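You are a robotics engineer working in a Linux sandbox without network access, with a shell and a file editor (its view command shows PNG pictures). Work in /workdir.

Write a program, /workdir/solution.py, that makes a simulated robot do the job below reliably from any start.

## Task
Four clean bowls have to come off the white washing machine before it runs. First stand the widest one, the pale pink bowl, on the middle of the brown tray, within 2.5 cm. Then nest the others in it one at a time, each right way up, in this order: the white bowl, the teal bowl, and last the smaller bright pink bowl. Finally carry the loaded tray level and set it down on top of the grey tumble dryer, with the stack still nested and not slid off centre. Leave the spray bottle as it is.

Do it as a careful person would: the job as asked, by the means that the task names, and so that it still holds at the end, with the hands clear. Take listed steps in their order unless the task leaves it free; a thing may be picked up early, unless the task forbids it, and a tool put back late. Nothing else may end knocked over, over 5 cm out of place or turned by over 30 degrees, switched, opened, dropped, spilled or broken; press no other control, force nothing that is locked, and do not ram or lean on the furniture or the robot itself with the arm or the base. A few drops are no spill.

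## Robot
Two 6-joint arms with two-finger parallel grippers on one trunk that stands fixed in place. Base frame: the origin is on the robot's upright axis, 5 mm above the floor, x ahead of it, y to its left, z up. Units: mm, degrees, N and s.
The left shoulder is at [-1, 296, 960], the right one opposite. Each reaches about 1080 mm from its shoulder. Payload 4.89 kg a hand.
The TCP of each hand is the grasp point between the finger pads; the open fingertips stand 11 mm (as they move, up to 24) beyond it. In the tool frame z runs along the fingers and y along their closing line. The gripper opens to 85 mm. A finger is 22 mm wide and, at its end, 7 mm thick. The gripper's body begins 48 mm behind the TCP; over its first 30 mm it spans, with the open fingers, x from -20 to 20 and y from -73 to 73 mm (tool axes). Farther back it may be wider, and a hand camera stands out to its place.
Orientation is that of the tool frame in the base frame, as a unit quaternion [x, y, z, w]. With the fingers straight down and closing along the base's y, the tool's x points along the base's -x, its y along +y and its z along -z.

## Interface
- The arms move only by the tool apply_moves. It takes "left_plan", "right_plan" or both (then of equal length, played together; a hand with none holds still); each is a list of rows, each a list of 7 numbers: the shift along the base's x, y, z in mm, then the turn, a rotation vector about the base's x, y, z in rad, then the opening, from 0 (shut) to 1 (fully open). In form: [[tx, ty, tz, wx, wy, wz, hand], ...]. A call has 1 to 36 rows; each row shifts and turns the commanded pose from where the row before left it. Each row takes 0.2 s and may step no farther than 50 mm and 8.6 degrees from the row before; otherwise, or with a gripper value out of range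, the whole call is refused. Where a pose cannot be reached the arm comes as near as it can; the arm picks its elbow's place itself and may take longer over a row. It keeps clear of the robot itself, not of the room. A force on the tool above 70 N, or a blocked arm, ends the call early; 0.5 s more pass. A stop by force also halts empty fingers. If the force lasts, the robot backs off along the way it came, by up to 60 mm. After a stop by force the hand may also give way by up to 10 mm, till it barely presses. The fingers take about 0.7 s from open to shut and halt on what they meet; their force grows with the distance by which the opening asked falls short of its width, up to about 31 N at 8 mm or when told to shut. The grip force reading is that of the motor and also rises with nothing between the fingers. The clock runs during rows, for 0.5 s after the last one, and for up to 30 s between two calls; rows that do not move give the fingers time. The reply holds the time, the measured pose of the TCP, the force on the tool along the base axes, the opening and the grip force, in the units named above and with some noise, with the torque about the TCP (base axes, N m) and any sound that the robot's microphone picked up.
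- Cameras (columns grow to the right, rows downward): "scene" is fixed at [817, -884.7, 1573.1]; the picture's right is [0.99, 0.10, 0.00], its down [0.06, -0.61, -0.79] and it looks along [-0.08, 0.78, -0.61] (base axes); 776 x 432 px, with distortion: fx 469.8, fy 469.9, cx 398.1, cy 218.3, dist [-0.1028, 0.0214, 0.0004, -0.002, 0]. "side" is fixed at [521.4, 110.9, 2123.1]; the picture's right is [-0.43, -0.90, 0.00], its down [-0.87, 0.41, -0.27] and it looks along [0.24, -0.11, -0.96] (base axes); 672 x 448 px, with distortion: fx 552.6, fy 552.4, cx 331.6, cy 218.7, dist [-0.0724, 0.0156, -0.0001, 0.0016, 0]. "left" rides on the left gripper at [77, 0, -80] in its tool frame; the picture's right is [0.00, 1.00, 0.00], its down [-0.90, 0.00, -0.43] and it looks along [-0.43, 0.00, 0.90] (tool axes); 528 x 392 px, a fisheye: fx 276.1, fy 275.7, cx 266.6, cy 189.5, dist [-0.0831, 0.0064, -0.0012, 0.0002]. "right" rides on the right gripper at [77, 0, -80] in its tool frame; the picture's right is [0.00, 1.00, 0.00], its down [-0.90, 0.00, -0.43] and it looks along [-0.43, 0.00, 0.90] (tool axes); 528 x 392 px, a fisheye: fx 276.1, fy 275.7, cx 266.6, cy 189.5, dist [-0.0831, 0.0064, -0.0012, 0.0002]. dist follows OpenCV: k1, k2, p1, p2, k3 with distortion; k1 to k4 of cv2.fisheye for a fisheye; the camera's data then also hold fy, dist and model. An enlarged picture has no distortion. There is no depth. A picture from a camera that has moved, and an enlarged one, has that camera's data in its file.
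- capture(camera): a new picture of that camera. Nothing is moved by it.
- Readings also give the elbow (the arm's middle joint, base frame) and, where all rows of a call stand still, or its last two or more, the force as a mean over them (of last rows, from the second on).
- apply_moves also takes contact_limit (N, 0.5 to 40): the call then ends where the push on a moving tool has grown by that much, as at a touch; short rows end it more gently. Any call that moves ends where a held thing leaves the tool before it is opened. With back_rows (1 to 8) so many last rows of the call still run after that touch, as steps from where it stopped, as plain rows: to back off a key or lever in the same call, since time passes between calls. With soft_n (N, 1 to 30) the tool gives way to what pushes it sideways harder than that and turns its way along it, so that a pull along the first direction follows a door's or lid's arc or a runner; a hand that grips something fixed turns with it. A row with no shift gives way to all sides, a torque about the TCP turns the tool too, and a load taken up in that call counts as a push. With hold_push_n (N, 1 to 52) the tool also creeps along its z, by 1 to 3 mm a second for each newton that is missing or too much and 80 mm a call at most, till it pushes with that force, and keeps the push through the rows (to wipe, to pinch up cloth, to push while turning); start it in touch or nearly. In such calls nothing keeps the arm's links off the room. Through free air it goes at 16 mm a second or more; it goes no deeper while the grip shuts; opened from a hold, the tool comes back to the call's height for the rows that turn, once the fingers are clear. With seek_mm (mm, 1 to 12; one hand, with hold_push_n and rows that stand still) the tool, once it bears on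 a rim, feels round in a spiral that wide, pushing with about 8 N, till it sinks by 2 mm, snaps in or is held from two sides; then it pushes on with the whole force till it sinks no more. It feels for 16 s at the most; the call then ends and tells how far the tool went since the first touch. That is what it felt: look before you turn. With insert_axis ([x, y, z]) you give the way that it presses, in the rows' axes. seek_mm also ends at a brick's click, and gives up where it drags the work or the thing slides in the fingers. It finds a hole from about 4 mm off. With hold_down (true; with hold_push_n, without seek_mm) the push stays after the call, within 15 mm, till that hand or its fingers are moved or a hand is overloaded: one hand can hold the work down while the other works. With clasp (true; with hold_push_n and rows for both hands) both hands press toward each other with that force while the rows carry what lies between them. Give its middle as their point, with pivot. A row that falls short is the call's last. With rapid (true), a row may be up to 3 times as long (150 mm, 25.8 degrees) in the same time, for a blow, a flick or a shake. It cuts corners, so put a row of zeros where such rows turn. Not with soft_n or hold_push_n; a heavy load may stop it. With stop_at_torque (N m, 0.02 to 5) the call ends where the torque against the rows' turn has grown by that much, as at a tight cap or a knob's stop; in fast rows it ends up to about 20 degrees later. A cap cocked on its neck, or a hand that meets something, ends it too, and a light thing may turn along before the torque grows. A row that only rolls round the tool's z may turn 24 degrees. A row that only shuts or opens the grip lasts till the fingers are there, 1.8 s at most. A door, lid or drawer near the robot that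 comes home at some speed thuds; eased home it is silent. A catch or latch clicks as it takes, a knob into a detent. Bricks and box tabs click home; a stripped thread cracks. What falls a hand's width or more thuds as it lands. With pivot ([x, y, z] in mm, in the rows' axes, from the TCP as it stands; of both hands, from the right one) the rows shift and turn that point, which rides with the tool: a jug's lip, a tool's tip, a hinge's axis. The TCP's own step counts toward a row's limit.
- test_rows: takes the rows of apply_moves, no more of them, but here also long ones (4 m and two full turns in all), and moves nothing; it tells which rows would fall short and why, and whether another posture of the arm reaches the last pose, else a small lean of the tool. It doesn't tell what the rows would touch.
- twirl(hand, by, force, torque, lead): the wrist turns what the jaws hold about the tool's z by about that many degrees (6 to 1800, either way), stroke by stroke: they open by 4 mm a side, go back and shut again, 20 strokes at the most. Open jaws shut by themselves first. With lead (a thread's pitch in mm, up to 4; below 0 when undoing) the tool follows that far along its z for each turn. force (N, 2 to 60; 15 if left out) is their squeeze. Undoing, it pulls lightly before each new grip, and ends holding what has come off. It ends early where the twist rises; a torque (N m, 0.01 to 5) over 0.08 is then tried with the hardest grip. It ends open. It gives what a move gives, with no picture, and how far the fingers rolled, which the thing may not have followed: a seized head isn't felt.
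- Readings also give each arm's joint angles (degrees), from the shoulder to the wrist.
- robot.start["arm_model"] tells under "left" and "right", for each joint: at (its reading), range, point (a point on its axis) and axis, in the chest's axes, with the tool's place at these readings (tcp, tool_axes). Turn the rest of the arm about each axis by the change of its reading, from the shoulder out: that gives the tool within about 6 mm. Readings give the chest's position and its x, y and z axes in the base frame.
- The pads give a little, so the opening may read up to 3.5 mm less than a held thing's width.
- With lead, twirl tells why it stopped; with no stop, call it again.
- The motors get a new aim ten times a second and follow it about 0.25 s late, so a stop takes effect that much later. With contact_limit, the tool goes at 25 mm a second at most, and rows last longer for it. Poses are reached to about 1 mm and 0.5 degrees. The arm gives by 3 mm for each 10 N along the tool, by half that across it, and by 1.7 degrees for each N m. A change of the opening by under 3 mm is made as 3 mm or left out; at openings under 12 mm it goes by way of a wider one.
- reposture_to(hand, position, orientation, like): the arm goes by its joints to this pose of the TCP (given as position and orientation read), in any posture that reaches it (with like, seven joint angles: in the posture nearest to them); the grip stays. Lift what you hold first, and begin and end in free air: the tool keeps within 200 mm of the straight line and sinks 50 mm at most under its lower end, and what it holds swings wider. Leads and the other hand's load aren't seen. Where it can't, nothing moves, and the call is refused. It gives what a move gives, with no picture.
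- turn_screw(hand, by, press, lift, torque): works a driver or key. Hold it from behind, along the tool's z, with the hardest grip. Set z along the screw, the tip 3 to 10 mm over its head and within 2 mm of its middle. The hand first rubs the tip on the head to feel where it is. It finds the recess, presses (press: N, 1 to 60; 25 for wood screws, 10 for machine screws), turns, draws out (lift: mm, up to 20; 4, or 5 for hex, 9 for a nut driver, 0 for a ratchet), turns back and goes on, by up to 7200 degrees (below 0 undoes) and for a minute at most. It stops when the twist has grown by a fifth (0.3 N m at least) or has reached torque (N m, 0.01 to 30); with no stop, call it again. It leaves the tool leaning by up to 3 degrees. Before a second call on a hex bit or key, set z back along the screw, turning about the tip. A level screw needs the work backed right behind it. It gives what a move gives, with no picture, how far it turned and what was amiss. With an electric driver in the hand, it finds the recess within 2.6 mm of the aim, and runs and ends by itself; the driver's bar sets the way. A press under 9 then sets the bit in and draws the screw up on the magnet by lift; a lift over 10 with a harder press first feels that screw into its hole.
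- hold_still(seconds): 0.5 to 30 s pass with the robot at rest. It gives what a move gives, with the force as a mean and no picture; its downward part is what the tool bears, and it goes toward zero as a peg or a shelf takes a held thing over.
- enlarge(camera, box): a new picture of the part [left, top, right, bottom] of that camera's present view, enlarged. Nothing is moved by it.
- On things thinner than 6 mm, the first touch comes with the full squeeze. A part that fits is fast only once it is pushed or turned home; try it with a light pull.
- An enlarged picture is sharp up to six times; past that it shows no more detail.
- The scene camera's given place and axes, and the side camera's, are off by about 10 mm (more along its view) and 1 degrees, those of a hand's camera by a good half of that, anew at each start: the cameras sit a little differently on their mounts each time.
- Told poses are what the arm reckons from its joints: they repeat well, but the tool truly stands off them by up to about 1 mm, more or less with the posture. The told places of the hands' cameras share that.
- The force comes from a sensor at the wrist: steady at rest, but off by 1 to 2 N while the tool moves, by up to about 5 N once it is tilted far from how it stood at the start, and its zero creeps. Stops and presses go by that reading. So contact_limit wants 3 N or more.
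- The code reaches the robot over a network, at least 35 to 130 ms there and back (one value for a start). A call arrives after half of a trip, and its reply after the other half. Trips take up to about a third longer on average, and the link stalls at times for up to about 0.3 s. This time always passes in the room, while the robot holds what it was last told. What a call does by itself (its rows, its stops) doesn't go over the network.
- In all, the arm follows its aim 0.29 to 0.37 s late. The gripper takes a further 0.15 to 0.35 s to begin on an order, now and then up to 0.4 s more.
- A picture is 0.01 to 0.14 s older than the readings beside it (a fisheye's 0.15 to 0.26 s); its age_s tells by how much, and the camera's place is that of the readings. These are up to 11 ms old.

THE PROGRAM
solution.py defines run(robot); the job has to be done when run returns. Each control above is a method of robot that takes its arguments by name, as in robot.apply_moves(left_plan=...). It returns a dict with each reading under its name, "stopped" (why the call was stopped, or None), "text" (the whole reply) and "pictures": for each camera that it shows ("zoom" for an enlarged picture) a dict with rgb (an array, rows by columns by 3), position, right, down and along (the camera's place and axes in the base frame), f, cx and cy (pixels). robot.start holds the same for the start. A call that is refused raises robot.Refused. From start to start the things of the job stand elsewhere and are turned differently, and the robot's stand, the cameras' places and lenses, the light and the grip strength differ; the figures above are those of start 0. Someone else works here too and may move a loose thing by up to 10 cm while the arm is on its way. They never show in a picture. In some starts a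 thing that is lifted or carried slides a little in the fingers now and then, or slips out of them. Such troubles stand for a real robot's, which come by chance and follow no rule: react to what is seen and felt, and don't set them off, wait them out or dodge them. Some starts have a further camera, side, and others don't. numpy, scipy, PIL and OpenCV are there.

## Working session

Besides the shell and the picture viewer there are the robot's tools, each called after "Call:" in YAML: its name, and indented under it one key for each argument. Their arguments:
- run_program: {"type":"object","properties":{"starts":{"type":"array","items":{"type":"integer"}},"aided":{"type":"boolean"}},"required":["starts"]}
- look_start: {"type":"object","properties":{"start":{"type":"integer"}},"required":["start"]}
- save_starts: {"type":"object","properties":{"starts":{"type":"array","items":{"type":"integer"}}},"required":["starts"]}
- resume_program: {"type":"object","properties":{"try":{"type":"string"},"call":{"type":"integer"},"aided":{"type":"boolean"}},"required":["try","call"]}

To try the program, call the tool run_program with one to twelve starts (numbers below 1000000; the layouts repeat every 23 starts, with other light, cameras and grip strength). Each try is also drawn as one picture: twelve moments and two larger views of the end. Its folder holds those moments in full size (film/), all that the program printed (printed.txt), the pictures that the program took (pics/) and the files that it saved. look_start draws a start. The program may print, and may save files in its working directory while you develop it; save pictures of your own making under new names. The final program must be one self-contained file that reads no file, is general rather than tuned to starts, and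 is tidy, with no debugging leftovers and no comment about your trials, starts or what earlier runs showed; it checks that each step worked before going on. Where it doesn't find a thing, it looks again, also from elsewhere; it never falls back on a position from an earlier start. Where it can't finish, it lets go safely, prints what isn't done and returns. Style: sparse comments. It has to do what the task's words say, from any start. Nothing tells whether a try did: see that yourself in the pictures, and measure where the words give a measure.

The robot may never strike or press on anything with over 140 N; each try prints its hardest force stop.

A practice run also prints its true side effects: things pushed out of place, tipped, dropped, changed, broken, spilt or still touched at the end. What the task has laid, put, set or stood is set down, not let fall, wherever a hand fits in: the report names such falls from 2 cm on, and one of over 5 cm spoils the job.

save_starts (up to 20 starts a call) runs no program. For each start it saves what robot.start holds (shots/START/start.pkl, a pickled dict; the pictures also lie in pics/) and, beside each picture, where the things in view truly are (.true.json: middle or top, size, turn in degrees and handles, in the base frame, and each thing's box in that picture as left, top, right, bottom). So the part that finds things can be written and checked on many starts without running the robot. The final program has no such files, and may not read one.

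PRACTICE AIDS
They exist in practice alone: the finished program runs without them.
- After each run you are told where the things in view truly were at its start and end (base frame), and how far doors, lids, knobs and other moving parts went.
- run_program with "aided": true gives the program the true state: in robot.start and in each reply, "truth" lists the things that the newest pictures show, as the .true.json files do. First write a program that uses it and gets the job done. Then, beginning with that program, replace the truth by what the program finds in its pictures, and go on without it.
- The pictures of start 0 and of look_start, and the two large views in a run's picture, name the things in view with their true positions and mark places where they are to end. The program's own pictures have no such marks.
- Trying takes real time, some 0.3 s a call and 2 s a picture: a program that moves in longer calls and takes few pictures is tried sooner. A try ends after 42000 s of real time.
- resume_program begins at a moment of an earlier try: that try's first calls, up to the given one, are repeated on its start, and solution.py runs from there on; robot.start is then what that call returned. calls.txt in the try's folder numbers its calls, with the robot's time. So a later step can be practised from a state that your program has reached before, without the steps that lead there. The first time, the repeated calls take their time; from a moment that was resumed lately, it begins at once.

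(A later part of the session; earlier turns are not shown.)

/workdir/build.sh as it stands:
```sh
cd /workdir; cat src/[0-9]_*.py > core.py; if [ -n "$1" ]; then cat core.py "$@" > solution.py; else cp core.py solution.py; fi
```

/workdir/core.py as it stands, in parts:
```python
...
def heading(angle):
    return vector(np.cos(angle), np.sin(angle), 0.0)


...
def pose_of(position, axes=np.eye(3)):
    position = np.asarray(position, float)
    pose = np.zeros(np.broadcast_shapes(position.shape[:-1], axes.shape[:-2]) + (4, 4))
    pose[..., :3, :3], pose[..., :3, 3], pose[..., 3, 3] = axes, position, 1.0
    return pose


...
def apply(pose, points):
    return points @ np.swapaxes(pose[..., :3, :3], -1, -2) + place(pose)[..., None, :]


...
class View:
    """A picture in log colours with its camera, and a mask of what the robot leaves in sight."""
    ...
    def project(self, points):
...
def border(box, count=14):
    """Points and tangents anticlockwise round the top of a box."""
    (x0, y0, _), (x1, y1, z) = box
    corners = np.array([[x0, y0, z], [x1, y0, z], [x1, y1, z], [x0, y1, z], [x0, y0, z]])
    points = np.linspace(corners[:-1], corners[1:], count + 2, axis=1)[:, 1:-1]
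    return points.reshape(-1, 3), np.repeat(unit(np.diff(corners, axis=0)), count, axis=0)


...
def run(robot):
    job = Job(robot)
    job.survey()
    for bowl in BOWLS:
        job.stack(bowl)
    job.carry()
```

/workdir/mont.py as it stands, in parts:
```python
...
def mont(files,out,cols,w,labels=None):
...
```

```bash
cd /workdir && cat src/4_rig.py src/5_plan.py
```

```text
# ---------------------------------------------------------------- robot and surroundings

FAST, CARRY, SLOW, CREEP = 36.0, 24.0, 8.0, 2.0  # mm a row
TOUCH = 3.5  # N


class World:
    """Where the furniture and the things of the job were last seen."""

    def __init__(self, room):
        self.room = room
        self.tray = None
        self.bowls = {}
        self.clutter = np.zeros((0, 2))

    def note_clutter(self, views):
        cells, bare = bare_dryer(views, self.room)
        covered = cells[~bare, :2]
        self.clutter = covered[(cdist(covered, covered) < 30).sum(axis=1) >= 4]

    def gap(self, balls, ignore=(), tops=True):
        """Clearance of the balls; without tops, the fingers may come down on tops and tray."""
        centres, radii = balls
        local = apply(inverse(self.room), centres)
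        gap = box_gap(local, FURNITURE[0])
        if self.tray is not None:
            box = np.array([[*-TRAY_HALF, 0], [*TRAY_HALF, TRAY_HEIGHT]])
            gap = np.minimum(gap, box_gap(apply(inverse(self.tray), centres), box))
        if not tops:
            gap = np.where(radii <= 12, np.inf, gap)
        for box in FURNITURE[1:]:
            gap = np.minimum(gap, box_gap(local, box) - 12)
        for bowl, pose in self.bowls.items():
            if bowl not in ignore:
                own = apply(inverse(pose), centres)
                half = bowl.height / 2
                excess = np.stack([length(own[..., :2]) - bowl.radius, abs(own[..., 2] + half) - half], axis=-1)
                gap = np.minimum(gap, signed_gap(excess))
        if len(self.clutter):
            aside = cdist(local.reshape(-1, 3)[:, :2], self.clutter).min(axis=1).reshape(gap.shape)
            gap = np.minimum(gap, np.maximum(aside - 50, local[..., 2] - BOTTLE_HEIGHT))
        return (gap - radii).min(axis=-1)


class Rig:
    """Moves the hands and takes pictures."""

    def __init__(self, robot):
        self.robot = robot
        self.readings = dict(robot.start)
        self.arms = {hand: Arm(hand, robot.start) for hand in HANDS}
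        self.aim = {hand: self.measured(hand) for hand in HANDS}
        self.opening = dict.fromkeys(HANDS, FULL_OPENING)
        self.mounts = {}

    def measured(self, hand):
        axes = Rotation.from_quat(self.readings[f"{hand}_orientation"]).as_matrix()
        return pose_of(self.readings[f"{hand}_position"], axes)

    def width(self, hand):
        return self.readings[f"{hand}_width"]

    def holds(self, hand):
        return self.opening[hand] == 0 and self.width(hand) > 1.2

    def posture(self, hand):
        return self.arms[hand].solve(self.aim[hand])

    def balls(self, hand):
        return self.arms[hand].balls(self.posture(hand), self.width(hand))

    def send(self, steps, **options):
        """Play the steps of each hand; returns why they were stopped, or None."""
        count, stopped = len(next(iter(steps.values()))), None
        for part in np.array_split(np.arange(count), -(-count // 36)):
            plans = {f"{hand}_plan": [[*row, self.opening[hand] / FULL_OPENING] for row in rows[part].tolist()]
                     for hand, rows in steps.items()}
            self.readings.update(self.robot.apply_moves(**plans, **options))
            stopped = self.readings["stopped"]
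            if stopped:
                break
        return stopped

    def follow(self, paths, pace, touch=False):
        """Lead the hands together along equally long lists of poses, easing in and out."""
        paths = {hand: np.concatenate([self.aim[hand][None], path]) for hand, path in paths.items()}
        moves = np.array([[difference(a, b) for a, b in zip(path, path[1:])] for path in paths.values()])
        effort = np.maximum(length(moves[..., :3]), 270 * length(moves[..., 3:])).max(axis=0)
        progress = np.r_[0, np.cumsum(effort + 1e-6)]
        count = int(progress[-1] / pace) + 3
        shares = np.r_[0, np.minimum(np.minimum(np.arange(count) + 1, count - np.arange(count)), 3)]
        marks = np.interp(np.cumsum(shares) / shares.sum() * progress[-1], progress, np.arange(len(progress)))
        index = np.minimum(marks.astype(int), len(effort) - 1)
        steps = {}
        for (hand, path), move in zip(paths.items(), moves):
            rest = move[index] * (marks - index)[:, None]
            poses = pose_of(place(path[index]) + rest[:, :3], rotation(rest[:, 3:]) @ path[index, :3, :3])
            steps[hand] = np.array([difference(a, b) for a, b in zip(poses, poses[1:])] + [np.zeros(6)])
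        stopped = self.send(steps, **({"contact_limit": TOUCH} if touch else {}))
        for hand, path in paths.items():
            miss = difference(self.measured(hand), path[-1])
            if length(miss[:3]) > 8 or length(miss[3:]) > 4 * DEG:
                stopped = stopped or f"the {hand} hand fell short"
        for hand, path in paths.items():
            self.aim[hand] = self.measured(hand) if stopped else path[-1]
        return stopped

    def move(self, goals, pace, touch=False):
        return self.follow({hand: goal[None] for hand, goal in goals.items()}, pace, touch)

    def raise_by(self, hands, height, pace, touch=False):
        return self.move({hand: shift(0, 0, height) @ self.aim[hand] for hand in hands}, pace, touch)

    def grip(self, hands, opening):
        self.opening.update(dict.fromkeys(hands, float(opening)))
        self.send({hand: np.zeros((5, 6)) for hand in hands})

    def view(self, camera, picture=None):
        view = View(picture or self.robot.capture(camera=camera)["pictures"][camera])
        view.pose = view.pose @ self.mounts.get(camera, np.eye(4))
        for hand in HANDS:
            centres, radii = self.balls(hand)
            in_sight = slice(-12, None) if hand == camera else slice(None)
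            view.hide_balls(centres[in_sight], radii[in_sight] + 1)
        return view


# ---------------------------------------------------------------- planning

STANDOFF = 45.0
BOWL_LIFT, TRAY_LIFT = 34.0, 20.0


def pinch(lean, sway, side):
    """Tool axes that pinch a wall facing +x: leaning out over it and swayed along it."""
    return turn(0, lean, 0) @ turn(sway, 0, 0) @ turn(0, 0, side * np.pi / 2) @ turn(np.pi, 0, 0)


def rim_grasp(bowl, around, extra, sway, side):
    """Tool poses in the bowl's frame; extra is lean beyond that of the wall."""
    wall = turn(0, 0, around) @ shift(bowl.radius - 2.8, 0, 0) @ turn(0, bowl.flare, 0) @ shift(0, 0, -bowl.depth / 2)
    return wall @ pinch(extra, sway, side) @ shift(0, 0, bowl.depth / 2 - TIP - 6 * abs(np.sin(sway)))


def tray_grasp(site, lean, sway, side):
    """Tool poses in the tray's frame that pinch its wall at (x, y, facing), fingertips just clear."""
    axes = pinch(lean, sway, side)
    corners = apply(axes, grid((-11, 11), np.outer((-1, 1), (TRAY_OPENING / 2, TRAY_OPENING / 2 + 7)).ravel(), [0]))
    height = 1.2 + (np.where(corners[..., 0] < 0, TRAY_FLOOR, 0) - corners[..., 2]).max(axis=-1)
    inward = (TRAY_HEIGHT - height) / 2 * np.tan(lean)
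    return level_pose([*site[:2], 0, site[2]]) @ shift(-inward, 0, height) @ axes @ shift(0, 0, -TIP)


def withdrawn(tool, distance):
    """The tool drawn up off a wall between its fingers."""
    closing = tool[..., :3, 1]
    return pose_of(distance * unit(UP - closing * closing[..., 2:])) @ tool


def edge_margin(trays, room, box):
    """How far the tray stays inside the edges of a top."""
    corners = apply(inverse(room) @ trays, grid((-1, 1), (-1, 1), [0]) * [*TRAY_HALF, 0])[..., :2]
    return np.minimum(corners - box[0, :2], box[1, :2] - corners).min(axis=(-1, -2))


TRAY_OPENING = 22.0
END, SIDE = TRAY_HALF - TRAY_WALL / 2
# Places on the tray's wall as (x, y, facing, cost); the second hand takes the opposite one.
TRAY_SITES = [(END, y, 0, abs(y) / 60) for y in (0, -25, 25, -50, 50)]
TRAY_SITES += [(x, SIDE, np.pi / 2, 2.0) for x in (-100, 100)]
TRAY_STYLES = grid(np.array([0, 8, 16, 26, 38]) * DEG, np.array([0, -15, 15, -30, 30, -45, 45, -57, 57]) * DEG, (-1, 1))
TRAY_STYLE_COSTS = TRAY_STYLES[:, 0] / (14 * DEG) + (TRAY_STYLES[:, 1] / (35 * DEG)) ** 2


class Planner:
    """Chooses grasps, viewpoints and routes that the arms can reach without touching anything."""

    def __init__(self, rig, world):
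        self.rig, self.world = rig, world

    def gap(self, hand, postures, opening=TRAVEL_OPENING, alone=True, **options):
        arm = self.rig.arms[hand]
        gap = np.full(postures.shape[:-1], -np.inf)
        usable = arm.slack(postures) > -2 * DEG
        if usable.any():
            balls = arm.balls(postures[usable], opening)
            gaps = [self.world.gap(balls, **options), arm.own_gap(balls)]
            if not alone:
                gaps.append(balls_gap(balls, self.rig.balls(OTHER[hand])) - 15)
            gap[usable] = np.min(gaps, axis=0)
        return gap

    def strain(self, hand, poses, least=2.0, ample=15.0, **options):
        """Cost of tool poses: zero when at ease, infinite when out of reach or too near anything."""
        postures = self.rig.arms[hand].solve(poses)
        slack, gap = Arm.slack(postures), self.gap(hand, postures, **options)
        cost = np.clip(1 - slack / (16 * DEG), 0, 1) ** 2 + np.clip((ample - gap) / (ample - least), 0, 1) ** 2
        return np.where((slack > 0) & (gap > least), 1.5 * cost, np.inf)

    def effort(self, hand, poses):
        return length(self.rig.arms[hand].solve(poses) - self.rig.posture(hand))

    def route(self, hand, goal):
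        """Legs of tool poses that bring the empty hand to the goal, or None."""
        arm, opening = self.rig.arms[hand], max(self.rig.width(hand), TRAVEL_OPENING)
        ends = np.array([self.rig.aim[hand], goal])
        postures = arm.solve(ends)
        end_gaps = self.gap(hand, postures, opening, alone=False)

        def is_free(states):
            wanted = np.minimum(25, (end_gaps - 3 + 60 * cdist(states, postures)).min(axis=1))
            return self.gap(hand, states, opening, alone=False) > wanted

        nearby = arm.solve(pose_of(RNG.normal((0, 0, 50), (70, 70, 50), (300, 3))) @ ends[RNG.integers(2, size=300)])
        between = postures[0] + RNG.random((300, 1)) * (postures[1] - postures[0]) + RNG.normal(0, 0.35, (300, 6))
        legs = find_route(*postures, RNG.permutation(np.vstack([nearby, between])), is_free,
                          np.array([1, 1, 1.3, 2, 2, 5]) * DEG)
        return legs and [arm.tool(leg) for leg in legs]

    def viewpoints(self, hand, target, avoid=None, distance=340.0, vary=0.0):
        """Tool poses, best first, that show the target and stay clear of the other hand's poses."""
        around, steep, far = grid(np.arange(0, 360, 15) * DEG, np.array([15, 30, 42, 54, 66]) * DEG,
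                                  distance * np.array([0.85, 1, 1.25, 1.6, 2.1])).T
        eye = target + far[:, None] * (np.sin(steep)[:, None] * heading(around) + np.cos(steep)[:, None] * UP)
        poses = pose_of(eye) @ turn(0, 0, around) @ pinch(steep - 15 * DEG, 0, 0) @ shift(-77, 0, 80)
        cost = self.strain(hand, poses, 35, 70) + 2.5 * abs(np.log(far / distance)) + abs(steep - 35 * DEG)
        cost += 0.3 * self.effort(hand, poses) + vary * RNG.random(len(poses))
        arm, other = self.rig.arms[hand], self.rig.arms[OTHER[hand]]
        taken = self.rig.aim[OTHER[hand]][None]
        others = other.balls(other.solve(taken if avoid is None else np.concatenate([taken, avoid])))
        for i in np.flatnonzero(np.isfinite(cost)):
            sight = np.linspace(eye[i], target, 12)[:-3]
            cost[i] += 1.5 * (balls_gap((sight, np.zeros(len(sight))), others)[-1] < 25)
            shelved = box_gap(apply(inverse(self.world.room), sight), SHELF).min() < 30
            if shelved or balls_gap(arm.balls(arm.solve(poses[i])), others).min() < 60:
                cost[i] = np.inf
        return poses[ranked(cost)]

    def bowl_grasps(self, bowl, targets):
        """(hand, tool pose), best first, from which the bowl can be taken to one of the targets."""
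        extras, sways = np.arange(0, 41, 8) * DEG, np.array([0, -18, 18]) * DEG
        arounds, options = np.arange(0, 360, 15) * DEG, []
        for hand, sway, side in product(HANDS, sways, (-1, 1)):
            setting = targets[:, :, None] @ rim_grasp(bowl, arounds, 0, sway, side)
            set_cost = self.strain(hand, setting, ignore=BOWLS[:BOWLS.index(bowl) + 1], tops=False).max(axis=1).min(axis=0)
            around, extra = grid(arounds, extras).T
            poses = self.world.bowls[bowl] @ rim_grasp(bowl, around, extra, sway, side)
            cost = self.strain(hand, poses, ignore=self.nest_of(bowl), tops=False)
            cost += self.strain(hand, poses @ shift(0, 0, -STANDOFF)) + 0.15 * self.effort(hand, poses)
            cost += extra / (12 * DEG) + abs(sway) / (14 * DEG)
            cost += (set_cost + 0.3 * abs(wrap(around[:, None] - arounds))).min(axis=1)
            options += [(cost[i], hand, poses[i]) for i in ranked(cost)[:3]]
        return [option[1:] for option in sorted(options, key=lambda option: option[0])]

    def nest_of(self, bowl):
        """The bowl and those that it stands in."""
        here = place(self.world.bowls[bowl])
        return [other for other, pose in self.world.bowls.items() if length((place(pose) - here)[:2]) < 35]

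    def bowl_way(self, hand, bowl, grasp, seat, hover):
        """Legs of tool poses that bring a held bowl low to the side of its seat, and on over it."""
        now = self.rig.aim[hand] @ inverse(grasp)
        start = np.r_[place(now), yaw_of(now)]
        stack = [other for other, pose in self.world.bowls.items() if length((place(pose) - seat)[:2]) < 35]
        away = (start[:3] - seat) * [1, 1, 0]
        radius = min(length(away), bowl.radius + BOWLS[0].radius + 22)

        def is_free(states):
            free = self.gap(hand, self.rig.arms[hand].solve(level_pose(states) @ grasp), bowl.wall) > 5
            for other, pose in self.world.bowls.items():
                offset = states[:, :3] - place(pose)
                above = offset[:, 2] - bowl.height - other.radius * np.sin(tilt_of(pose))
                wanted = min(bowl.radius + other.radius + 14, length((start[:3] - place(pose))[:2]) - 1)
                free &= (above > 6) | (length(offset[:, :2]) > wanted)
            return free

        spin, swing = grid(np.arange(-270, 271, 15) * DEG, np.array([0, -30, 30, -60, 60, -100, 100]) * DEG).T
        over = np.c_[np.tile([*seat[:2], hover], (len(spin), 1)), start[3] + spin]
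        high = over + np.pad(radius * heading(bearing(away) + swing), ((0, 0), (0, 1)))
        low, seated = high - [0, 0, max(hover - start[2], 0), 0], over - [0, 0, hover - seat[2], 0]
        stops = level_pose(np.stack([low, high, over, seated], axis=1)) @ grasp
        cost = self.strain(hand, stops, opening=RELEASE_OPENING, ignore=stack, tops=False).max(axis=1)
        rolled = self.rig.arms[hand].solve(stops)[..., 5] - self.rig.posture(hand)[5]
        cost[abs(rolled + spin[:, None]).max(axis=1) > np.pi] = np.inf
        cost[~is_free(low)] = np.inf
        for i in ranked(cost + 0.3 * abs(spin) + 0.4 * abs(swing))[:12]:
            onward = [np.linspace(low[i], high[i], 6), np.linspace(high[i], over[i], 12)]
            if is_free(np.vstack(onward)).all():
                nodes = start + RNG.random((500, 1)) * (low[i] - start) + RNG.normal(0, (110, 110, 0, 0.3), (500, 4))
                nodes[::4, 2] += 45
                legs = find_route(start, low[i], nodes, is_free, np.array([8, 8, 2, 3 * DEG]))
                if legs:
                    return [[level_pose(leg) @ grasp for leg in part] for part in (legs, onward)]
        return None

    def tray_holds(self, tray):
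        """For each hand and place on the wall: the grasps in the tray's frame that it can take, with costs."""
        holds = {}
        for hand, (index, site), flip in product(HANDS, enumerate(TRAY_SITES), (0, 1)):
            grasps = turn(0, 0, flip * np.pi) @ tray_grasp(site, *TRAY_STYLES.T)
            cost = TRAY_STYLE_COSTS + site[3] + self.hold_strain(hand, tray, grasps)
            holds[hand, index, flip] = grasps[np.isfinite(cost)], cost[np.isfinite(cost)]
        return holds

    def with_tray_at(self, tray):
        world = copy(self.world)
        world.tray = tray
        world.bowls = {bowl: tray @ inverse(self.world.tray) @ pose for bowl, pose in world.bowls.items()}
        return Planner(self.rig, world)

    def hold_strain(self, hand, tray, grasps):
        poses = np.stack([tray @ grasps, withdrawn(tray @ grasps, 30)])
        return self.with_tray_at(tray).strain(hand, poses, 0, 10, opening=TRAY_OPENING, tops=False).max(axis=0)

    def can_lead(self, grasps, trays):
        """Whether the hands can follow the tray all the way, clear of the room and of each other."""
        postures = {hand: self.rig.arms[hand].solve(trays @ grasp) for hand, grasp in grasps.items()}
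        for hand, states in postures.items():
            if abs(np.diff(states, axis=0)).max() > 1 or self.gap(hand, states, 4, ignore=BOWLS, tops=False).min() < 0:
                return False
        balls = [self.rig.arms[hand].balls(states) for hand, states in postures.items()]
        return len(balls) < 2 or balls_gap(*balls).min() > 20

    def tray_carry(self, tray, goals, costs, enough=0.5):
        """The best (grasps of both hands, goal) for carrying the tray from where it is, or None."""
        holds, best, least = self.tray_holds(tray), None, np.inf
        pairs = [[holds[hand, index, flip ^ k] for k, hand in enumerate(HANDS)]
                 for index, flip in product(range(len(TRAY_SITES)), (0, 1))]
        pairs = [pair for pair in pairs if all(len(cost) for _, cost in pair)]
        for i, pair in product(ranked(costs), pairs):
            if costs[i] + sum(cost.min() for _, cost in pair) > least - enough:
                continue
            if any(Arm.slack(self.rig.arms[hand].solve(goals[i] @ grasps)).max() < 0
                   for hand, (grasps, _) in zip(HANDS, pair)):
                continue
            left, right = (cost + self.hold_strain(hand, goals[i], grasps) for hand, (grasps, cost) in zip(HANDS, pair))
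            total = (left[:, None] + right + costs[i]).ravel()
            for k in ranked(total)[:10]:
                grasps = dict(zip(HANDS, (pair[0][0][k // len(right)], pair[1][0][k % len(right)])))
                if total[k] < least and self.can_lead(grasps, shift(0, 0, TRAY_LIFT) @ line(tray, goals[i], 14)):
                    best, least = (grasps, goals[i]), total[k]
        return best

    def tray_places(self, tray, aheads, lefts):
        """Tray poses on a grid over the tops, with the cost of getting there and of nearby clutter."""
        room = self.world.room
        yaws = np.r_[yaw_of(tray) - yaw_of(room), np.arange(0, 360, 15) * DEG]
        states = grid(aheads, lefts, [0], yaws[abs(wrap(yaws - yaws[0])) < 100 * DEG])
        poses = room @ level_pose(states)
        cost = abs(wrap(states[:, 3] - yaws[0])) + length(place(poses) - place(tray)) / 400
        if len(self.world.clutter):
            cost[cdist(states[:, :2], self.world.clutter).min(axis=1) < length(TRAY_HALF) + 25] = np.inf
        return poses, cost

    def carry_to_dryer(self, tray):
        goals, cost = self.tray_places(tray, (-205, -185, -155, -120, -80, -30), (-210, -185, -160, -135, -100, -60))
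        margin = edge_margin(goals, self.world.room, DRYER)
        return self.tray_carry(tray, goals, np.where(margin > 6, cost + np.maximum(50 - margin, 0) / 15, np.inf))
```

```bash
cd /workdir && cat src/6_job.py exp/devwrap.py ed.py mont.py dev.py; ls runs; cat summ.py
```

```text
# ---------------------------------------------------------------- the job

class Job:
    def __init__(self, robot):
        self.rig = Rig(robot)
        self.world = self.plan = None
        self.views = []

    # Looking

    def look(self, *cameras):
        views = [self.rig.view(camera) for camera in cameras]
        for view in views:
            view.balance(self.world.room)
        return views

    def go(self, hand, goal):
        """Bring an empty hand to the goal; False if there is no way or it was stopped."""
        legs = self.plan.route(hand, goal)
        self.rig.opening[hand] = TRAVEL_OPENING
        return bool(legs) and not any(self.rig.follow({hand: leg}, FAST) for leg in legs)

    def watch(self, hand, target, **options):
        return any(self.go(hand, pose) for pose in self.plan.viewpoints(hand, target, **options)[:4])

    def spot(self, box, ahead=0.5, left=0.5):
        return apply(self.world.room, box[0] + np.array([[ahead, left, 1]]) * (box[1] - box[0]))[0]

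    def survey(self):
        rig, pictures = self.rig, self.rig.robot.start["pictures"]
        for hand in HANDS:
            rig.mounts[hand] = find_mount(View(pictures[hand]), rig.aim[hand], rig.width(hand))[0]
        first = [rig.view(camera, pictures[camera]) for camera in ("scene", *HANDS)]
        self.world = world = World(find_room(first)[0])
        self.plan = Planner(rig, world)
        world.note_clutter(first)
        self.watch("left", self.spot(DRYER, 0.45, 0.2), distance=480)
        self.watch("right", self.spot(WASHER, 0.45), distance=450)
        views = self.look(*HANDS)
        self.watch("left", self.spot(WASHER, 0.45, 0.6), distance=450)
        views += self.look("left")
        for _ in range(2):
            world.room = fit_room(views, world.room)
            world.tray = search_tray(views, world.room)
            world.room[2, 3] = place(world.tray)[2]
        world.note_clutter(first + views)
        for bowl in sorted(BOWLS, key=lambda bowl: -length(np.array(bowl.tint[:2]))):
            world.bowls[bowl] = search_bowl(views, bowl, world.room, world.bowls.values())
            note("survey", bowl, world.bowls[bowl], views)
        note("survey", "tray", world.tray, views)
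        note("survey", "room", world.room, views)

    def relocate_bowl(self, bowl, views, spread=8.0):
        world = self.world
        pose = fit_bowl(views, bowl, world.bowls[bowl], (spread, spread, 3))
        note("near", bowl, pose, views)
        quality = bowl_quality(views, bowl, pose)
        if quality[0] < 0.3 or quality[3] < 0.5:
            pose = search_bowl(views, bowl, world.room, [p for b, p in world.bowls.items() if b != bowl])
            note("search", bowl, pose, views)
        world.bowls[bowl] = pose

    # Bowls

    def seat(self, bowl):
        """Where the bowl's rim belongs, and the height at which it passes over the stack."""
        index = BOWLS.index(bowl)
        base = place(self.world.bowls[BOWLS[index - 1]] if index else self.world.tray)
        return base + bowl.rise * UP, base[2] + bowl.height + (12 if index else BOWL_LIFT)

    def pick(self, bowl):
        rig, world = self.rig, self.world
        seat, hover = self.seat(bowl)
        targets = pose_of(np.array([[seat, [*seat[:2], hover]]]))
        hand, tool = self.plan.bowl_grasps(bowl, targets)[0]
        grasp = inverse(world.bowls[bowl]) @ tool
        self.watch(OTHER[hand], seat, avoid=np.array([tool, tool @ shift(0, 0, -STANDOFF), targets[0, 1] @ grasp]))
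        if not self.go(hand, tool @ shift(0, 0, -STANDOFF)):
            return None
        self.relocate_bowl(bowl, self.look(hand))
        if length(place(world.bowls[bowl] @ grasp) - place(tool)) > 12:
            return None
        tool = world.bowls[bowl] @ grasp
        rig.move({hand: tool @ shift(0, 0, -bowl.depth - 8)}, SLOW)
        if rig.move({hand: tool}, 2 * CREEP, touch=True):
            rig.move({hand: tool @ shift(0, 0, -STANDOFF)}, SLOW)
            return None
        rig.grip([hand], 0)
        rig.raise_by([hand], 10, SLOW)
        out = unit(grasp[:3, 3] * [1, 1, 0])
        extra = np.arcsin(abs(grasp[2, 1])) - bowl.flare
        wall = pose_of((bowl.radius - 5) * out - bowl.depth / 2 * UP)
        held = inverse(grasp) @ wall @ turn(*(extra * np.cross(UP, out))) @ inverse(wall)
        return hand, held

    def see_held(self, hand, bowl, held, views):
        tool = self.rig.measured(hand)
        pose = fit_bowl(views, bowl, tool @ held, (4, 4, 4), 4 * DEG)
        note("held", bowl, pose, views, tool @ held)
        return inverse(tool) @ pose

    def put(self, hand, bowl, held):
        rig, world = self.rig, self.world
        held = self.see_held(hand, bowl, held, self.look(hand))
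        del world.bowls[bowl]
        seat, hover = self.seat(bowl)
        now = tipped_pose(tipped_state(rig.aim[hand] @ held))
        grasp = inverse(now) @ rig.aim[hand]
        rig.move({hand: shift(*place(now)[:2], place(world.room)[2] + bowl.height + BOWL_LIFT) @ grasp}, CARRY / 2)
        legs, onward = self.plan.bowl_way(hand, bowl, grasp, seat, hover)
        self.watch(OTHER[hand], seat, avoid=np.concatenate([leg[::-4][::-1] for leg in legs + onward]))
        for leg in legs + onward:
            if not rig.holds(hand) or rig.follow({hand: leg}, CARRY):
                world.bowls[bowl] = shift(*place(rig.aim[hand] @ held)[:2], place(world.room)[2] + bowl.height)
                return False
        views = self.look(hand, OTHER[hand])
        held = self.see_held(hand, bowl, held, views[:1])
        before = world.tray
        world.tray = fit_tray(views, world.tray, (6, 6, 1))
        note("hover", "tray", world.tray, views)
        if tray_quality(views, world.tray)[0] < 0.45:
            world.tray = search_tray(views, world.room)
            note("search", "tray", world.tray, views)
        seat, hover = self.seat(bowl)
        now = tipped_pose(tipped_state(rig.aim[hand] @ held))
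        grasp = inverse(now) @ rig.aim[hand]
        rig.move({hand: shift(*seat[:2], hover) @ grasp}, SLOW)
        rig.move({hand: pose_of(seat + 10 * UP) @ grasp}, 2 * CREEP, touch=True) or rig.raise_by([hand], -16, CREEP / 2, touch=True)
        print("touch at", place(rig.measured(hand) @ held) - seat)
        rig.grip([hand], RELEASE_OPENING)
        rig.move({hand: rig.aim[hand] @ shift(0, 0, -STANDOFF)}, SLOW)
        views = self.look(hand)
        world.bowls[bowl] = fit_bowl(views, bowl, pose_of(seat), (4, 4, 3), 3 * DEG, nested=bowl != BOWLS[0])
        note("placed", bowl, world.bowls[bowl], views, pose_of(seat))
        return True

    def stack(self, bowl):
        for _ in range(4):
            picked = self.pick(bowl)
            if picked and self.put(picked[0], bowl, picked[1]):
                return
        raise Unfinished(bowl.name)

    # Tray

    def carry(self):
        rig, world = self.rig, self.world
        for _ in range(4):
            views = self.look(*HANDS)
            world.tray = fit_tray(views, world.tray, (6, 6, 1))
            note("carry", "tray", world.tray, views)
            if edge_margin(world.tray, world.room, DRYER) > 0:
                return
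            grasps, goal = self.plan.carry_to_dryer(world.tray)
            above = {hand: withdrawn(world.tray @ grasp, 40) for hand, grasp in grasps.items()}
            self.watch("left", place(world.tray), avoid=above["right"][None])
            for hand in ("right", "left"):
                self.go(hand, above[hand])
            views = self.look(*HANDS)
            world.tray = fit_tray(views, world.tray, (6, 6, 1))
            note("above", "tray", world.tray, views)
            for hand in HANDS:
                rig.opening[hand] = TRAY_OPENING
            rig.move({hand: withdrawn(world.tray @ grasps[hand], 24) for hand in HANDS}, SLOW)
            for hand in HANDS:
                rig.move({hand: withdrawn(world.tray @ grasps[hand], -5)}, CREEP * 0.7, touch=True)
                print("tray touch", place(rig.measured(hand)) - place(world.tray @ grasps[hand]))
                rig.raise_by([hand], 1.5, CREEP)
            rig.grip(HANDS, 0)
            grasps = {hand: inverse(world.tray) @ rig.aim[hand] for hand in HANDS}
            trays = shift(0, 0, TRAY_LIFT) @ line(world.tray, goal, 30)
            rig.raise_by(HANDS, TRAY_LIFT, 2 * CREEP) or rig.follow({hand: trays @ grasps[hand] for hand in HANDS}, 16)
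            rig.raise_by(HANDS, -TRAY_LIFT - 3, CREEP, touch=True)
            moved = rig.aim["right"] @ inverse(grasps["right"])
            self.plan.world = self.world = world = self.plan.with_tray_at(level_pose([*place(moved)[:2], place(world.room)[2], yaw_of(moved)])).world
            rig.grip(HANDS, TRAY_OPENING - 4)
            rig.move({hand: withdrawn(rig.aim[hand], 50) for hand in HANDS}, SLOW)


def run(robot):
    job = Job(robot)
    job.survey()
    for bowl in BOWLS:
        job.stack(bowl)
    job.carry()


# ---- development wrapper
import pickle as _pk, json as _js
_DEV={'truth':None,'log':[],'ids':{},'n':0}
np.set_printoptions(precision=1,suppress=True,linewidth=170)
def _true(what):
    th=_DEV['truth']
    if th is None: return None
    if what in('room','tray'):
        t=th.get(what)
        return t and level_pose([*(t.get('top') or [*t['centre'][:2],t['foot_top_z'][0]]),(t['yaw']+(90 if what=='room' else 0))*DEG])
    t=th.get(BOWLS.index(what))
    return t and (np.array([*t['centre'][:2],(t['centre'][2]+np.mean(t['foot_top_z']))/2+what.height/2 if t['tilt']==0 else t['centre'][2]+what.height/2]),t['tilt'])
def _absorb(r):
    tr=r.get('truth')
    if not tr: return
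    th=_DEV['truth']=dict(_DEV['truth'] or {})
    mix=[t for t in tr if t['name']=='mixing bowl']
    for t in tr:
        k={'manicure bowl':0,'rinse bowl':1,'stone tray':'tray','tumble dryer top':'room'}.get(t['name'])
        if k is not None: th[k]=t
    if len(mix)==2: th[2],th[3]=mix
    elif len(mix)==1 and 2 in th: th[min((2,3),key=lambda k:np.linalg.norm(np.subtract(th[k]['centre'],mix[0]['centre'])))]=mix[0]
def note(tag,what,pose,views,guess=None):
    t=_true(what); name=getattr(what,'name',what); msg=''
    if pose is None: msg='NONE'
    elif isinstance(what,str):
        if t is not None: msg='err %s yaw %.1f'%(place(pose)-place(t),wrap(2*(yaw_of(pose)-yaw_of(t)))/2/DEG)
        if what=='tray': msg+=' q '+' '.join('%.2f'%v for v in tray_quality(views,pose))
    else:
        if t is not None: msg='err %s true tilt %d'%(place(pose)-what.height/2*(pose[:3,2]-UP)-t[0],t[1])
        msg+=' tilt %.1f q '%(tilt_of(pose)/DEG)+' '.join('%.2f'%v for v in bowl_quality(views,what,pose,tag=='placed'))
    print('[%d]'%_DEV['n'],tag,name,'' if pose is None else np.round(place(pose)),msg)
    if t is not None:
        for v in views:
            if not hasattr(v,'vid'):
                v.vid=len(_DEV['ids']); _DEV['ids'][v.vid]=dict(lens=v.lens,pose=v.pose,white=v.white,clear=np.packbits(v.clear))
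        _DEV['log'].append(dict(tag=tag,what=name,pose=pose,true=t,guess=guess,views=[v.vid for v in views],truth=_DEV['truth']))
class _Spy:
    def __init__(s,r): s._r=r; s.start=r.start; s.Refused=r.Refused; _absorb(r.start)
    def __getattr__(s,n):
        def f(**k):
            _DEV['n']+=1; r=getattr(s._r,n)(**k); _absorb(r)
            if r.get('stopped') and 'changed by as much' not in r['stopped']: print('[%d]'%_DEV['n'],'STOP',r['stopped'][:110])
            if n=='apply_moves':
                extra=[l for l in r['text'].split('\n') if not l.startswith(('t:','left','right','chest','stopped'))]
                if extra: print('[%d]'%_DEV['n'],'TEXT',' | '.join(extra)[:200])
            return r
        return f
_run=run
def run(robot):
    try: _run(_Spy(robot))
    finally:
        if _DEV['log']: _pk.dump(dict(log=_DEV['log'],views=_DEV['ids'],start={k:v for k,v in robot.start.items()}),open('log.pkl','wb'))
import re
def swap(path,name,new):
    """replace top-level def/class or a method (name with leading 4 spaces in new)"""
    s=open(path).read(); new=new.strip('\n')
    ind=re.match(r' *',new).group()
    m=re.search(r'^(%s@\w+\n)?%s(def|class) %s\b.*\n(?:(?:%s[ ]+.*)?\n)*'%(ind,ind,name,ind),s,re.M)
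    assert m,name
    old=m.group(); tail=old[len(old.rstrip('\n')):]
    open(path,'w').write(s[:m.start()]+(new+tail if new else '')+s[m.end():])
def sub(path,a,b):
    s=open(path).read(); assert s.count(a)==1,(s.count(a),a); open(path,'w').write(s.replace(a,b))
import sys,cv2,numpy as np
def mont(files,out,cols,w,labels=None):
    ims=[]
    for i,f in enumerate(files):
        im=cv2.imread(f) if isinstance(f,str) else f
        im=cv2.resize(im,(w,int(im.shape[0]*w/im.shape[1])),interpolation=cv2.INTER_AREA if w<im.shape[1] else cv2.INTER_CUBIC)
        cv2.putText(im,str(labels[i] if labels else (f[-28:] if isinstance(f,str) else i)),(3,14),0,0.45,(0,255,255),1)
        ims.append(im)
    h=max(i.shape[0] for i in ims)
    ims=[np.pad(i,((0,h-i.shape[0]),(0,0),(0,0))) for i in ims]
    while len(ims)%cols: ims.append(ims[0]*0)
    cv2.imwrite(out,np.vstack([np.hstack(ims[i:i+cols]) for i in range(0,len(ims),cols)]))
if __name__=='__main__':
    mont(sys.argv[4:],sys.argv[1],int(sys.argv[2]),int(sys.argv[3]))
import json,glob,pickle,numpy as np,cv2
def load(s):
    st=pickle.load(open(f'shots/{s}/start.pkl','rb')); th={}
    for f in sorted(glob.glob(f'shots/{s}/pics/*.true.json'),key=lambda f:'scene' not in f):
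        for t in json.load(open(f))['things']: th[(t['name'],tuple(t.get('centre',t.get('top'))))]=t
    return st,list(th.values())
def room_of(th):
    d=[t for t in th if t['name']=='tumble dryer top'][0]; o=np.array(d['top']); a=np.radians(d['yaw']+90)
    for t in th:
        if t['name']=='washing machine program dial':
            v=np.array(t['centre'])-o; a=np.arctan2(v[1],v[0])-np.arctan2(-635,-280)
        elif t['name']=='laundry liquid bottle':
            v=np.array(t['centre'])-o; a=np.arctan2(v[1],v[0])-np.arctan2(-885,77)
    return o,(a+np.pi)%(2*np.pi)-np.pi
def proj(p,X):
    d=X-p['position']; x,y,z=d@p['right'],d@p['down'],d@p['along']; k=p.get('dist')
    if p.get('model')=='fisheye':
        r=np.hypot(x,y)+1e-9; t=np.arctan2(r,z); s=t*(1+k[0]*t**2+k[1]*t**4+k[2]*t**6+k[3]*t**8)/r; u,v=x*s,y*s
    else:
        u,v=x/z,y/z
        if k is not None:
            r2=u*u+v*v; s=1+k[0]*r2+k[1]*r2**2+k[4]*r2**3
            u,v=u*s+2*k[2]*u*v+k[3]*(r2+2*u*u),v*s+k[2]*(r2+2*v*v)+2*k[3]*u*v
        u=np.where(z>0,u,99)
    return np.stack([p['f']*u+p['cx'],p.get('fy',p['f'])*v+p['cy']],-1)
def start_views(s):
    import core as C
    st,th=load(s)
    arms={h:C.Arm(h,st) for h in C.HANDS}; T={h:C.pose_of(st[h+'_position'],C.Rotation.from_quat(st[h+'_orientation']).as_matrix()) for h in C.HANDS}
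    V={c:C.View(p) for c,p in st['pictures'].items()}
    for h in C.HANDS: V[h].pose=V[h].pose@C.find_mount(V[h],T[h],st[h+'_width'])[0]
    for h in C.HANDS:
        c,r=arms[h].balls(arms[h].solve(T[h]),85)
        for n,v in V.items(): v.hide_balls(*((c[-12:],r[-12:]+2) if n==h else (c,r)))
    return st,th,V
003_start0
004_start0
005_start0
006_start0
007_start0
008_start0
009_start0
import json,glob,pickle,sys,os
for s in sorted(map(int,os.listdir('shots'))):
    th={}
    for f in glob.glob(f'shots/{s}/pics/*.true.json'):
        for t in json.load(open(f))['things']:
            th[(t['name'],tuple(t.get('centre',t.get('top'))))]=t
    st=pickle.load(open(f'shots/{s}/start.pkl','rb'))
    print(s,list(st['pictures']),st['left_position'],st['right_position'],'scene',st['pictures']['scene']['position'],st['pictures']['scene']['rgb'].shape,st['pictures']['left']['rgb'].shape,st['pictures']['left']['f'],st['pictures']['left'].get('model'))
    for k,t in th.items(): print('    ',k[0][:8],*k[1],t.get('size',t),t.get('yaw'))
```

```bash
cd /workdir && sh build.sh exp/devwrap.py && python -c "import solution" && cut -c1-600 runs/009_start0/printed.txt | tail -20
```

```text
grip t 147.2 p [795.7, 66.5, 875.0] z [ 0.  0. -1.] F [-0.8, 3.3, -0.1] T [0.03, -0.39, 0.01] w 2.9 g 25.8
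grip t 147.2 p [773.4, -189.8, 875.5] z [-0.    -0.002 -1.   ] F [0.3, -2.8, -0.1] T [0.03, 0.31, -0.05] w 2.9 g 26.3
   grip tray [784.0, -62.0, 856.0] -95.0 0 [845.0, 867.0] bowl [775.0, -60.0, 877.0] 0
lift t 152.4 p [796.0, 66.1, 893.2] z [-0.    -0.002 -1.   ] F [0.2, 3.2, -3.1] T [0.12, -0.01, 0.0] w 2.9 g 26.1
lift t 152.4 p [773.7, -190.0, 894.4] z [ 0.002 -0.004 -1.   ] F [-1.0, -4.2, -3.6] T [0.03, -0.16, -0.07] w 2.9 g 26.4
   lift tray [784.0, -62.0, 875.0] -95.0 0 [864.0, 886.0] bowl [775.0, -60.0, 896.0] 0
{'stopped': None, 'text': 'right hand would fall short: row 1, 2 (row 1: joint 3 at its end (1 is at the shoulder); short by 64.0 mm and 0.0 degrees; no clear posture reaches the last pose from here)', 'right hand would fall short': 'row 1, 2 (row 1: joint 3 at its end (1 is at the shoulder); short by 64.0 mm and 0.0 degrees; no clear posture reaches the last pose from here)', 'truth': [{'name': 'manicure bowl', 'centre': [775.0, -60.0, 896.0], 'size': [140.0, 136.0, 56.0], 'yaw': -97.0, 'tilt': 0, 'foot_top_z': [868.0, 924.0]}, {'name': 'stone tray', 'centre': [784.0, -62.0, 875.0], 'size': [
{'stopped': None, 'text': 'every row is in reach', 'every row is in reach': '', 'truth': [{'name': 'manicure bowl', 'centre': [775.0, -60.0, 896.0], 'size': [140.0, 136.0, 56.0], 'yaw': -97.0, 'tilt': 0, 'foot_top_z': [868.0, 924.0]}, {'name': 'stone tray', 'centre': [784.0, -62.0, 875.0], 'size': [260.0, 160.0, 22.0], 'yaw': -95.0, 'tilt': 0, 'foot_top_z': [864.0, 886.0]}, {'name': 'rinse bowl', 'centre': [777.0, -59.0, 900.0], 'size': [110.0, 107.0, 51.0], 'yaw': 89.0, 'tilt': 0, 'foot_top_z': [875.0, 926.0]}, {'name': 'mixing bowl', 'centre': [777.0, -59.0, 919.0], 'size': [110.0, 107.0, 51
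{'stopped': None, 'text': 'every row is in reach', 'every row is in reach': '', 'truth': [{'name': 'manicure bowl', 'centre': [775.0, -60.0, 896.0], 'size': [140.0, 136.0, 56.0], 'yaw': -97.0, 'tilt': 0, 'foot_top_z': [868.0, 924.0]}, {'name': 'stone tray', 'centre': [784.0, -62.0, 875.0], 'size': [260.0, 160.0, 22.0], 'yaw': -95.0, 'tilt': 0, 'foot_top_z': [864.0, 886.0]}, {'name': 'rinse bowl', 'centre': [777.0, -59.0, 900.0], 'size': [110.0, 107.0, 51.0], 'yaw': 89.0, 'tilt': 0, 'foot_top_z': [875.0, 926.0]}, {'name': 'mixing bowl', 'centre': [777.0, -59.0, 919.0], 'size': [110.0, 107.0, 51
stopped in row 14 (left hand): the held thing left the tool; the commanded pose is now the measured one
carry t 156.8 p [795.9, 224.0, 894.7] z [-0.    -0.004 -1.   ] F [0.1, -0.3, -0.1] T [0.05, 0.0, 0.0] w 0.0 g 24.7
carry t 156.8 p [772.9, -30.7, 895.7] z [ 0.  0. -1.] F [-0.6, -0.6, -4.6] T [-0.3, 0.02, 0.02] w 4.1 g 27.6
   carry tray [783.0, 97.0, 866.0] -95.0 4 [845.0, 887.0] bowl [774.0, 101.0, 887.0] 4
stopped in row 5 (left hand): the force on the tool changed by as much as was asked; the commanded pose now lies on the row's line, as far along as the tool got
down t 158.6 p [796.2, 223.8, 890.8] z [-0.    -0.004 -1.   ] F [-0.6, -0.3, 1.3] T [0.02, -0.05, 0.0] w 0.0 g 25.0
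down t 158.6 p [772.8, -31.8, 888.3] z [ 0.     0.004 -1.   ] F [-0.5, -0.3, -4.0] T [-0.26, 0.03, -0.04] w 3.5 g 27.1
   down tray [783.0, 96.0, 863.0] -95.0 3 [845.0, 880.0] bowl [774.0, 99.0, 884.0] 3
end t 163.2 p [795.8, 224.0, 951.2] z [-0.    -0.004 -1.   ] F [0.1, -0.1, -0.1] T [0.02, 0.0, -0.01] w 20.0 g 0.0
end t 163.2 p [772.9, -31.0, 949.9] z [ 0.002  0.004 -1.   ] F [-0.3, -0.7, -0.2] T [0.09, -0.06, 0.01] w 20.0 g 0.1
   end tray [783.0, 97.0, 856.0] -95.0 0 [845.0, 867.0] bowl [774.0, 99.0, 877.0] 0
```

Call:
run_program:
  starts: [0]
  aided: true

```text
start 0: the program crashed; ended at 87 s after 41 calls; force stops 0; side effects: none; picture: runs/010_start0/film.png
truly, at the start (base frame, mm): manicure bowl middle [947.0, -95.0, 873.0], turned -99.0 degrees; stone tray middle [784.0, -62.0, 856.0], turned -95.0 degrees; rinse bowl middle [1051.0, -322.0, 871.0], turned 88.0 degrees; mixing bowl middle [699.0, -349.0, 871.0], turned -155.0 degrees; mixing bowl middle [854.0, -406.0, 871.0], turned 175.0 degrees; tumble dryer top top [981.0, 406.0, 845.0], turned -95.0 degrees; laundry liquid bottle middle [981.0, -482.0, 1389.0], turned -95.0 degrees
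truly, at the end (base frame, mm): manicure bowl middle [750.0, -51.0, 881.0], turned -95.0 degrees; stone tray middle [783.0, -62.0, 856.0], turned -95.0 degrees; rinse bowl middle [1051.0, -322.0, 871.0], turned 88.0 degrees; mixing bowl middle [699.0, -349.0, 871.0], turned -155.0 degrees; mixing bowl middle [854.0, -406.0, 871.0], turned 175.0 degrees; tumble dryer top top [981.0, 406.0, 845.0], turned -95.0 degrees; washing machine cord middle [1227.0, -12.0, 940.0]; washing machine plug middle [1249.0, -9.0, 1075.0], turned -95.0 degrees; washing machine soap drawer middle [754.0, -30.0, 765.0], slid to 0.0 (shut 0.0, open 200.0); hand towel middle [1117.0, 55.0, 1309.0], its own corners [[1062.0, 160.0, 1298.0], [1062.0, 150.0, 1304.0], [1044.0, 152.0, 1309.0], [1072.0, 155.0, 1315.0]], 28% lying open; washing machine program dial middle [647.0, -201.0, 772.0], turned to -0.0 degrees (shut 0.0, open 315.0)
truly, parts that move: washing machine soap drawer slides from 0 (shut) to 200 (open) mm: 0 at the start, 0 to 0 on the way, 0 at the end; washing machine program dial turns from 0 (shut) to 315 (open) degrees: -0 at the start, -0 to -0 on the way, -0 at the end; tumble dryer start button slides from 0 (shut) to 2 (open) mm: -0 at the start, -0 to -0 on the way, -0 at the end; tumble dryer power button slides from 0 (shut) to 2 (open) mm: -0 at the start, -0 to -0 on the way, -0 at the end; washing machine power button slides from 0 (shut) to 2 (open) mm: -0 at the start, -0 to -0 on the way, -0 at the end
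survey teal bowl [ 701. -350.  884.] err [  1.8  -1.2 -12.3] true tilt 0 tilt 0.0 q 0.83 0.87 0.80 0.88 1.62
[6] survey bright pink bowl [ 859. -409.  883.] err [  5.4  -3.  -13.5] true tilt 0 tilt 0.0 q 0.73 0.78 0.72 0.93 2.00
[6] survey pale pink bowl [948. -93. 895.] err [ 1.3  2.1 -6.8] true tilt 0 tilt 0.0 q 0.51 0.70 0.66 0.94 3.00
[6] survey white bowl [1061. -324.  882.] err [ 10.3  -2.3 -14.2] true tilt 0 tilt 0.0 q 0.41 0.49 0.42 0.92 2.42
[6] survey tray [784. -58. 839.] err [ 0.5  3.6 -6. ] yaw -0.4 q 0.68 0.81 0.92 2.56
[6] survey room [984. 406. 839.] err [ 2.6  0.3 -6. ] yaw -0.5
[9] near pale pink bowl [950. -96. 895.] err [ 2.7 -0.8 -6.1] true tilt 0 tilt 0.0 q 0.58 0.74 0.55 0.78 0.85
[14] held pale pink bowl [ 984. -106.  884.] err [ 39.8 -14.7 -29.4] true tilt 1 tilt 9.5 q 0.52 0.65 0.46 0.86 0.83
[22] held pale pink bowl [784. -58. 928.] err [ 33.8 -13.8 -36.4] true tilt 9 tilt 1.3 q 0.55 0.69 0.49 0.71 0.85
[22] hover tray [787. -64. 838.] err [ 3.1 -2.2 -6.5] yaw -0.3 q 0.49 0.64 0.55 1.75
touch at [-0.1 -1.  -5.4]
[28] placed pale pink bowl [768. -60. 888.] err [ 16.   -4.7 -20.6] true tilt 7 tilt 10.0 q 0.65 0.73 0.55 0.76 0.92
[32] near white bowl [1090. -333.  881.] err [ 38.6 -10.8 -15.2] true tilt 0 tilt 0.0 q 0.28 0.33 0.28 0.81 0.98
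[32] search white bowl [1056. -175.  898.] err [  4.6 146.7   1.3] true tilt 0 tilt 0.0 q 0.49 0.58 0.59 0.91 0.69
[35] near white bowl [1128. -124.  867.] err [ 76.9 198.3 -28.8] true tilt 0 tilt 0.0 q 0.23 0.32 0.27 0.97 1.00
[35] search white bowl [995. -64. 884.] err [-56.2 258.4 -12.4] true tilt 0 tilt 0.0 q 0.48 0.62 0.52 0.94 0.42
[38] near white bowl [1024.  -54.  887.] err [-26.7 267.7  -9.7] true tilt 0 tilt 0.0 q 0.25 0.31 0.25 0.94 1.00
[38] search white bowl [1103.  -54.  882.] err [ 51.7 268.1 -14.4] true tilt 0 tilt 0.0 q 0.32 0.37 0.32 0.97 1.00
[41] near white bowl [1145.  -31.  861.] err [ 94.1 290.9 -35.4] true tilt 0 tilt 0.0 q 0.35 0.40 0.33 0.98 1.00
Traceback (most recent call last):
  File "solution.py", line 1229, in run
    try: _run(_Spy(robot))
         ~~~~^^^^^^^^^^^^^
  File "solution.py", line 1175, in run
    job.stack(bowl)
    ~~~~~~~~~^^^^^^
  File "solution.py", line 1133, in stack
    raise Unfinished(bowl.name)
<run_path>.Unfinished: white bowl
```

```bash
cd /workdir && ls runs/010_start0 runs/010_start0/* | head -60; cat > logv.py <<'EOF'
import pickle,glob,numpy as np,cv2,sys
import core as C
from mont import mont
np.set_printoptions(precision=2,suppress=True,linewidth=170)
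BY={b.name:b for b in C.BOWLS}
def load(run):
    f=glob.glob(f'runs/{run}*/**/log.pkl',recursive=True)[0] if not run.endswith('.pkl') else run
    d=pickle.load(open(f,'rb')); V={}
    for k,x in d['views'].items():
        v=C.View(x['lens']); v.pose=x['pose']; v.white=x['white']; v.clear=np.unpackbits(x['clear'])[:v.clear.size].reshape(v.clear.shape); V[k]=v
    return d['log'],V,d['start']
def circle(pose,r,z=0,n=90):
    a=np.linspace(0,2*np.pi,n); return C.apply(pose,r*C.heading(a)+[0,0,z])
def shape(what,pose):
    if what=='tray':
        c=np.array([[-1,-1],[1,-1],[1,1],[-1,1],[-1,-1]])*C.TRAY_HALF
        p=np.linspace(c[:-1],c[1:],20,axis=1).reshape(-1,2)
        return [C.apply(pose,np.c_[p,np.full(len(p),z)]) for z in (22,0)]
    if what=='room':
        return [C.apply(pose,C.border(b,40)[0]) for b in (C.WASHER,C.DRYER)]
    return [circle(pose,BY[what].radius)]
def draw(v,items,k=3,crop=None,mask=False):
    im=cv2.resize(np.ascontiguousarray(v.lens['rgb'][...,::-1]),None,fx=k,fy=k,interpolation=cv2.INTER_CUBIC)
    if mask:
        cs,_=cv2.findContours(cv2.resize(v.clear,None,fx=k,fy=k,interpolation=cv2.INTER_NEAREST),cv2.RETR_LIST,cv2.CHAIN_APPROX_SIMPLE); cv2.drawContours(im,cs,-1,(0,200,200),1)
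    allp=[]
    for pts,col in items:
        px=(v.project(pts)+0.5)*k-0.5; allp.append(px)
        for p in px:
            if np.abs(p).max()<5000: cv2.circle(im,tuple(np.round(p*16).astype(int)),16,col,-1,cv2.LINE_AA,4)
    if crop:
        p=np.vstack(allp); c=(p.min(0)+p.max(0))/2; h=min(max(np.ptp(p,axis=0))/2+crop,max(im.shape)/2)
        M=np.array([[1,0,h-c[0]],[0,1,h-c[1]]]); im=cv2.warpAffine(im,np.round(M),(int(2*h),int(2*h)))
    return im
def true_pose(e):
    return e['true'] if e['what'] in('tray','room') else C.pose_of(e['true'][0])
if __name__=='__main__':
    log,V,_=load(sys.argv[1]); ims=[];lab=[]
    for i in map(int,sys.argv[4:]):
        e=log[i]
        for k in e['views']:
            it=[(p,(0,255,0)) for p in shape(e['what'],true_pose(e))]+([(p,(255,0,0)) for p in shape(e['what'],e['pose'])] if e['pose'] is not None else [])
            ims.append(draw(V[k],it,4,60,True)); lab.append(f"{i} {e['tag']} {e['what']} v{k}")
    mont(ims,'tmp/v.png',int(sys.argv[2]),int(sys.argv[3]),lab)
EOF
python logv.py 010 4 480 0 2 3 4
```

```text
runs/010_start0/calls.txt
runs/010_start0/film.png
runs/010_start0/log.pkl
runs/010_start0/printed.txt
runs/010_start0/solution.py

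runs/010_start0:
calls.txt
film
film.png
log.pkl
pics
printed.txt
solution.py

runs/010_start0/film:
00_0s.png
01_8s.png
02_14s.png
03_31s.png
04_36s.png
05_42s.png
06_48s.png
07_55s.png
08_62s.png
09_77s.png
10_84s.png
11_87s.png

runs/010_start0/pics:
000_left.json
000_left.png
000_right.json
000_right.png
000_scene.json
000_scene.png
000_side.json
000_side.png
004_left.json
004_left.png
005_right.json
005_right.png
008_left.json
008_left.png
012_right.json
012_right.png
019_right.json
019_right.png
028_right.json
028_right.png
029_left.json
029_left.png
037_right.json
037_right.png
042_right.json
042_right.png
046_right.json
046_right.png
049_right.json
049_right.png
```

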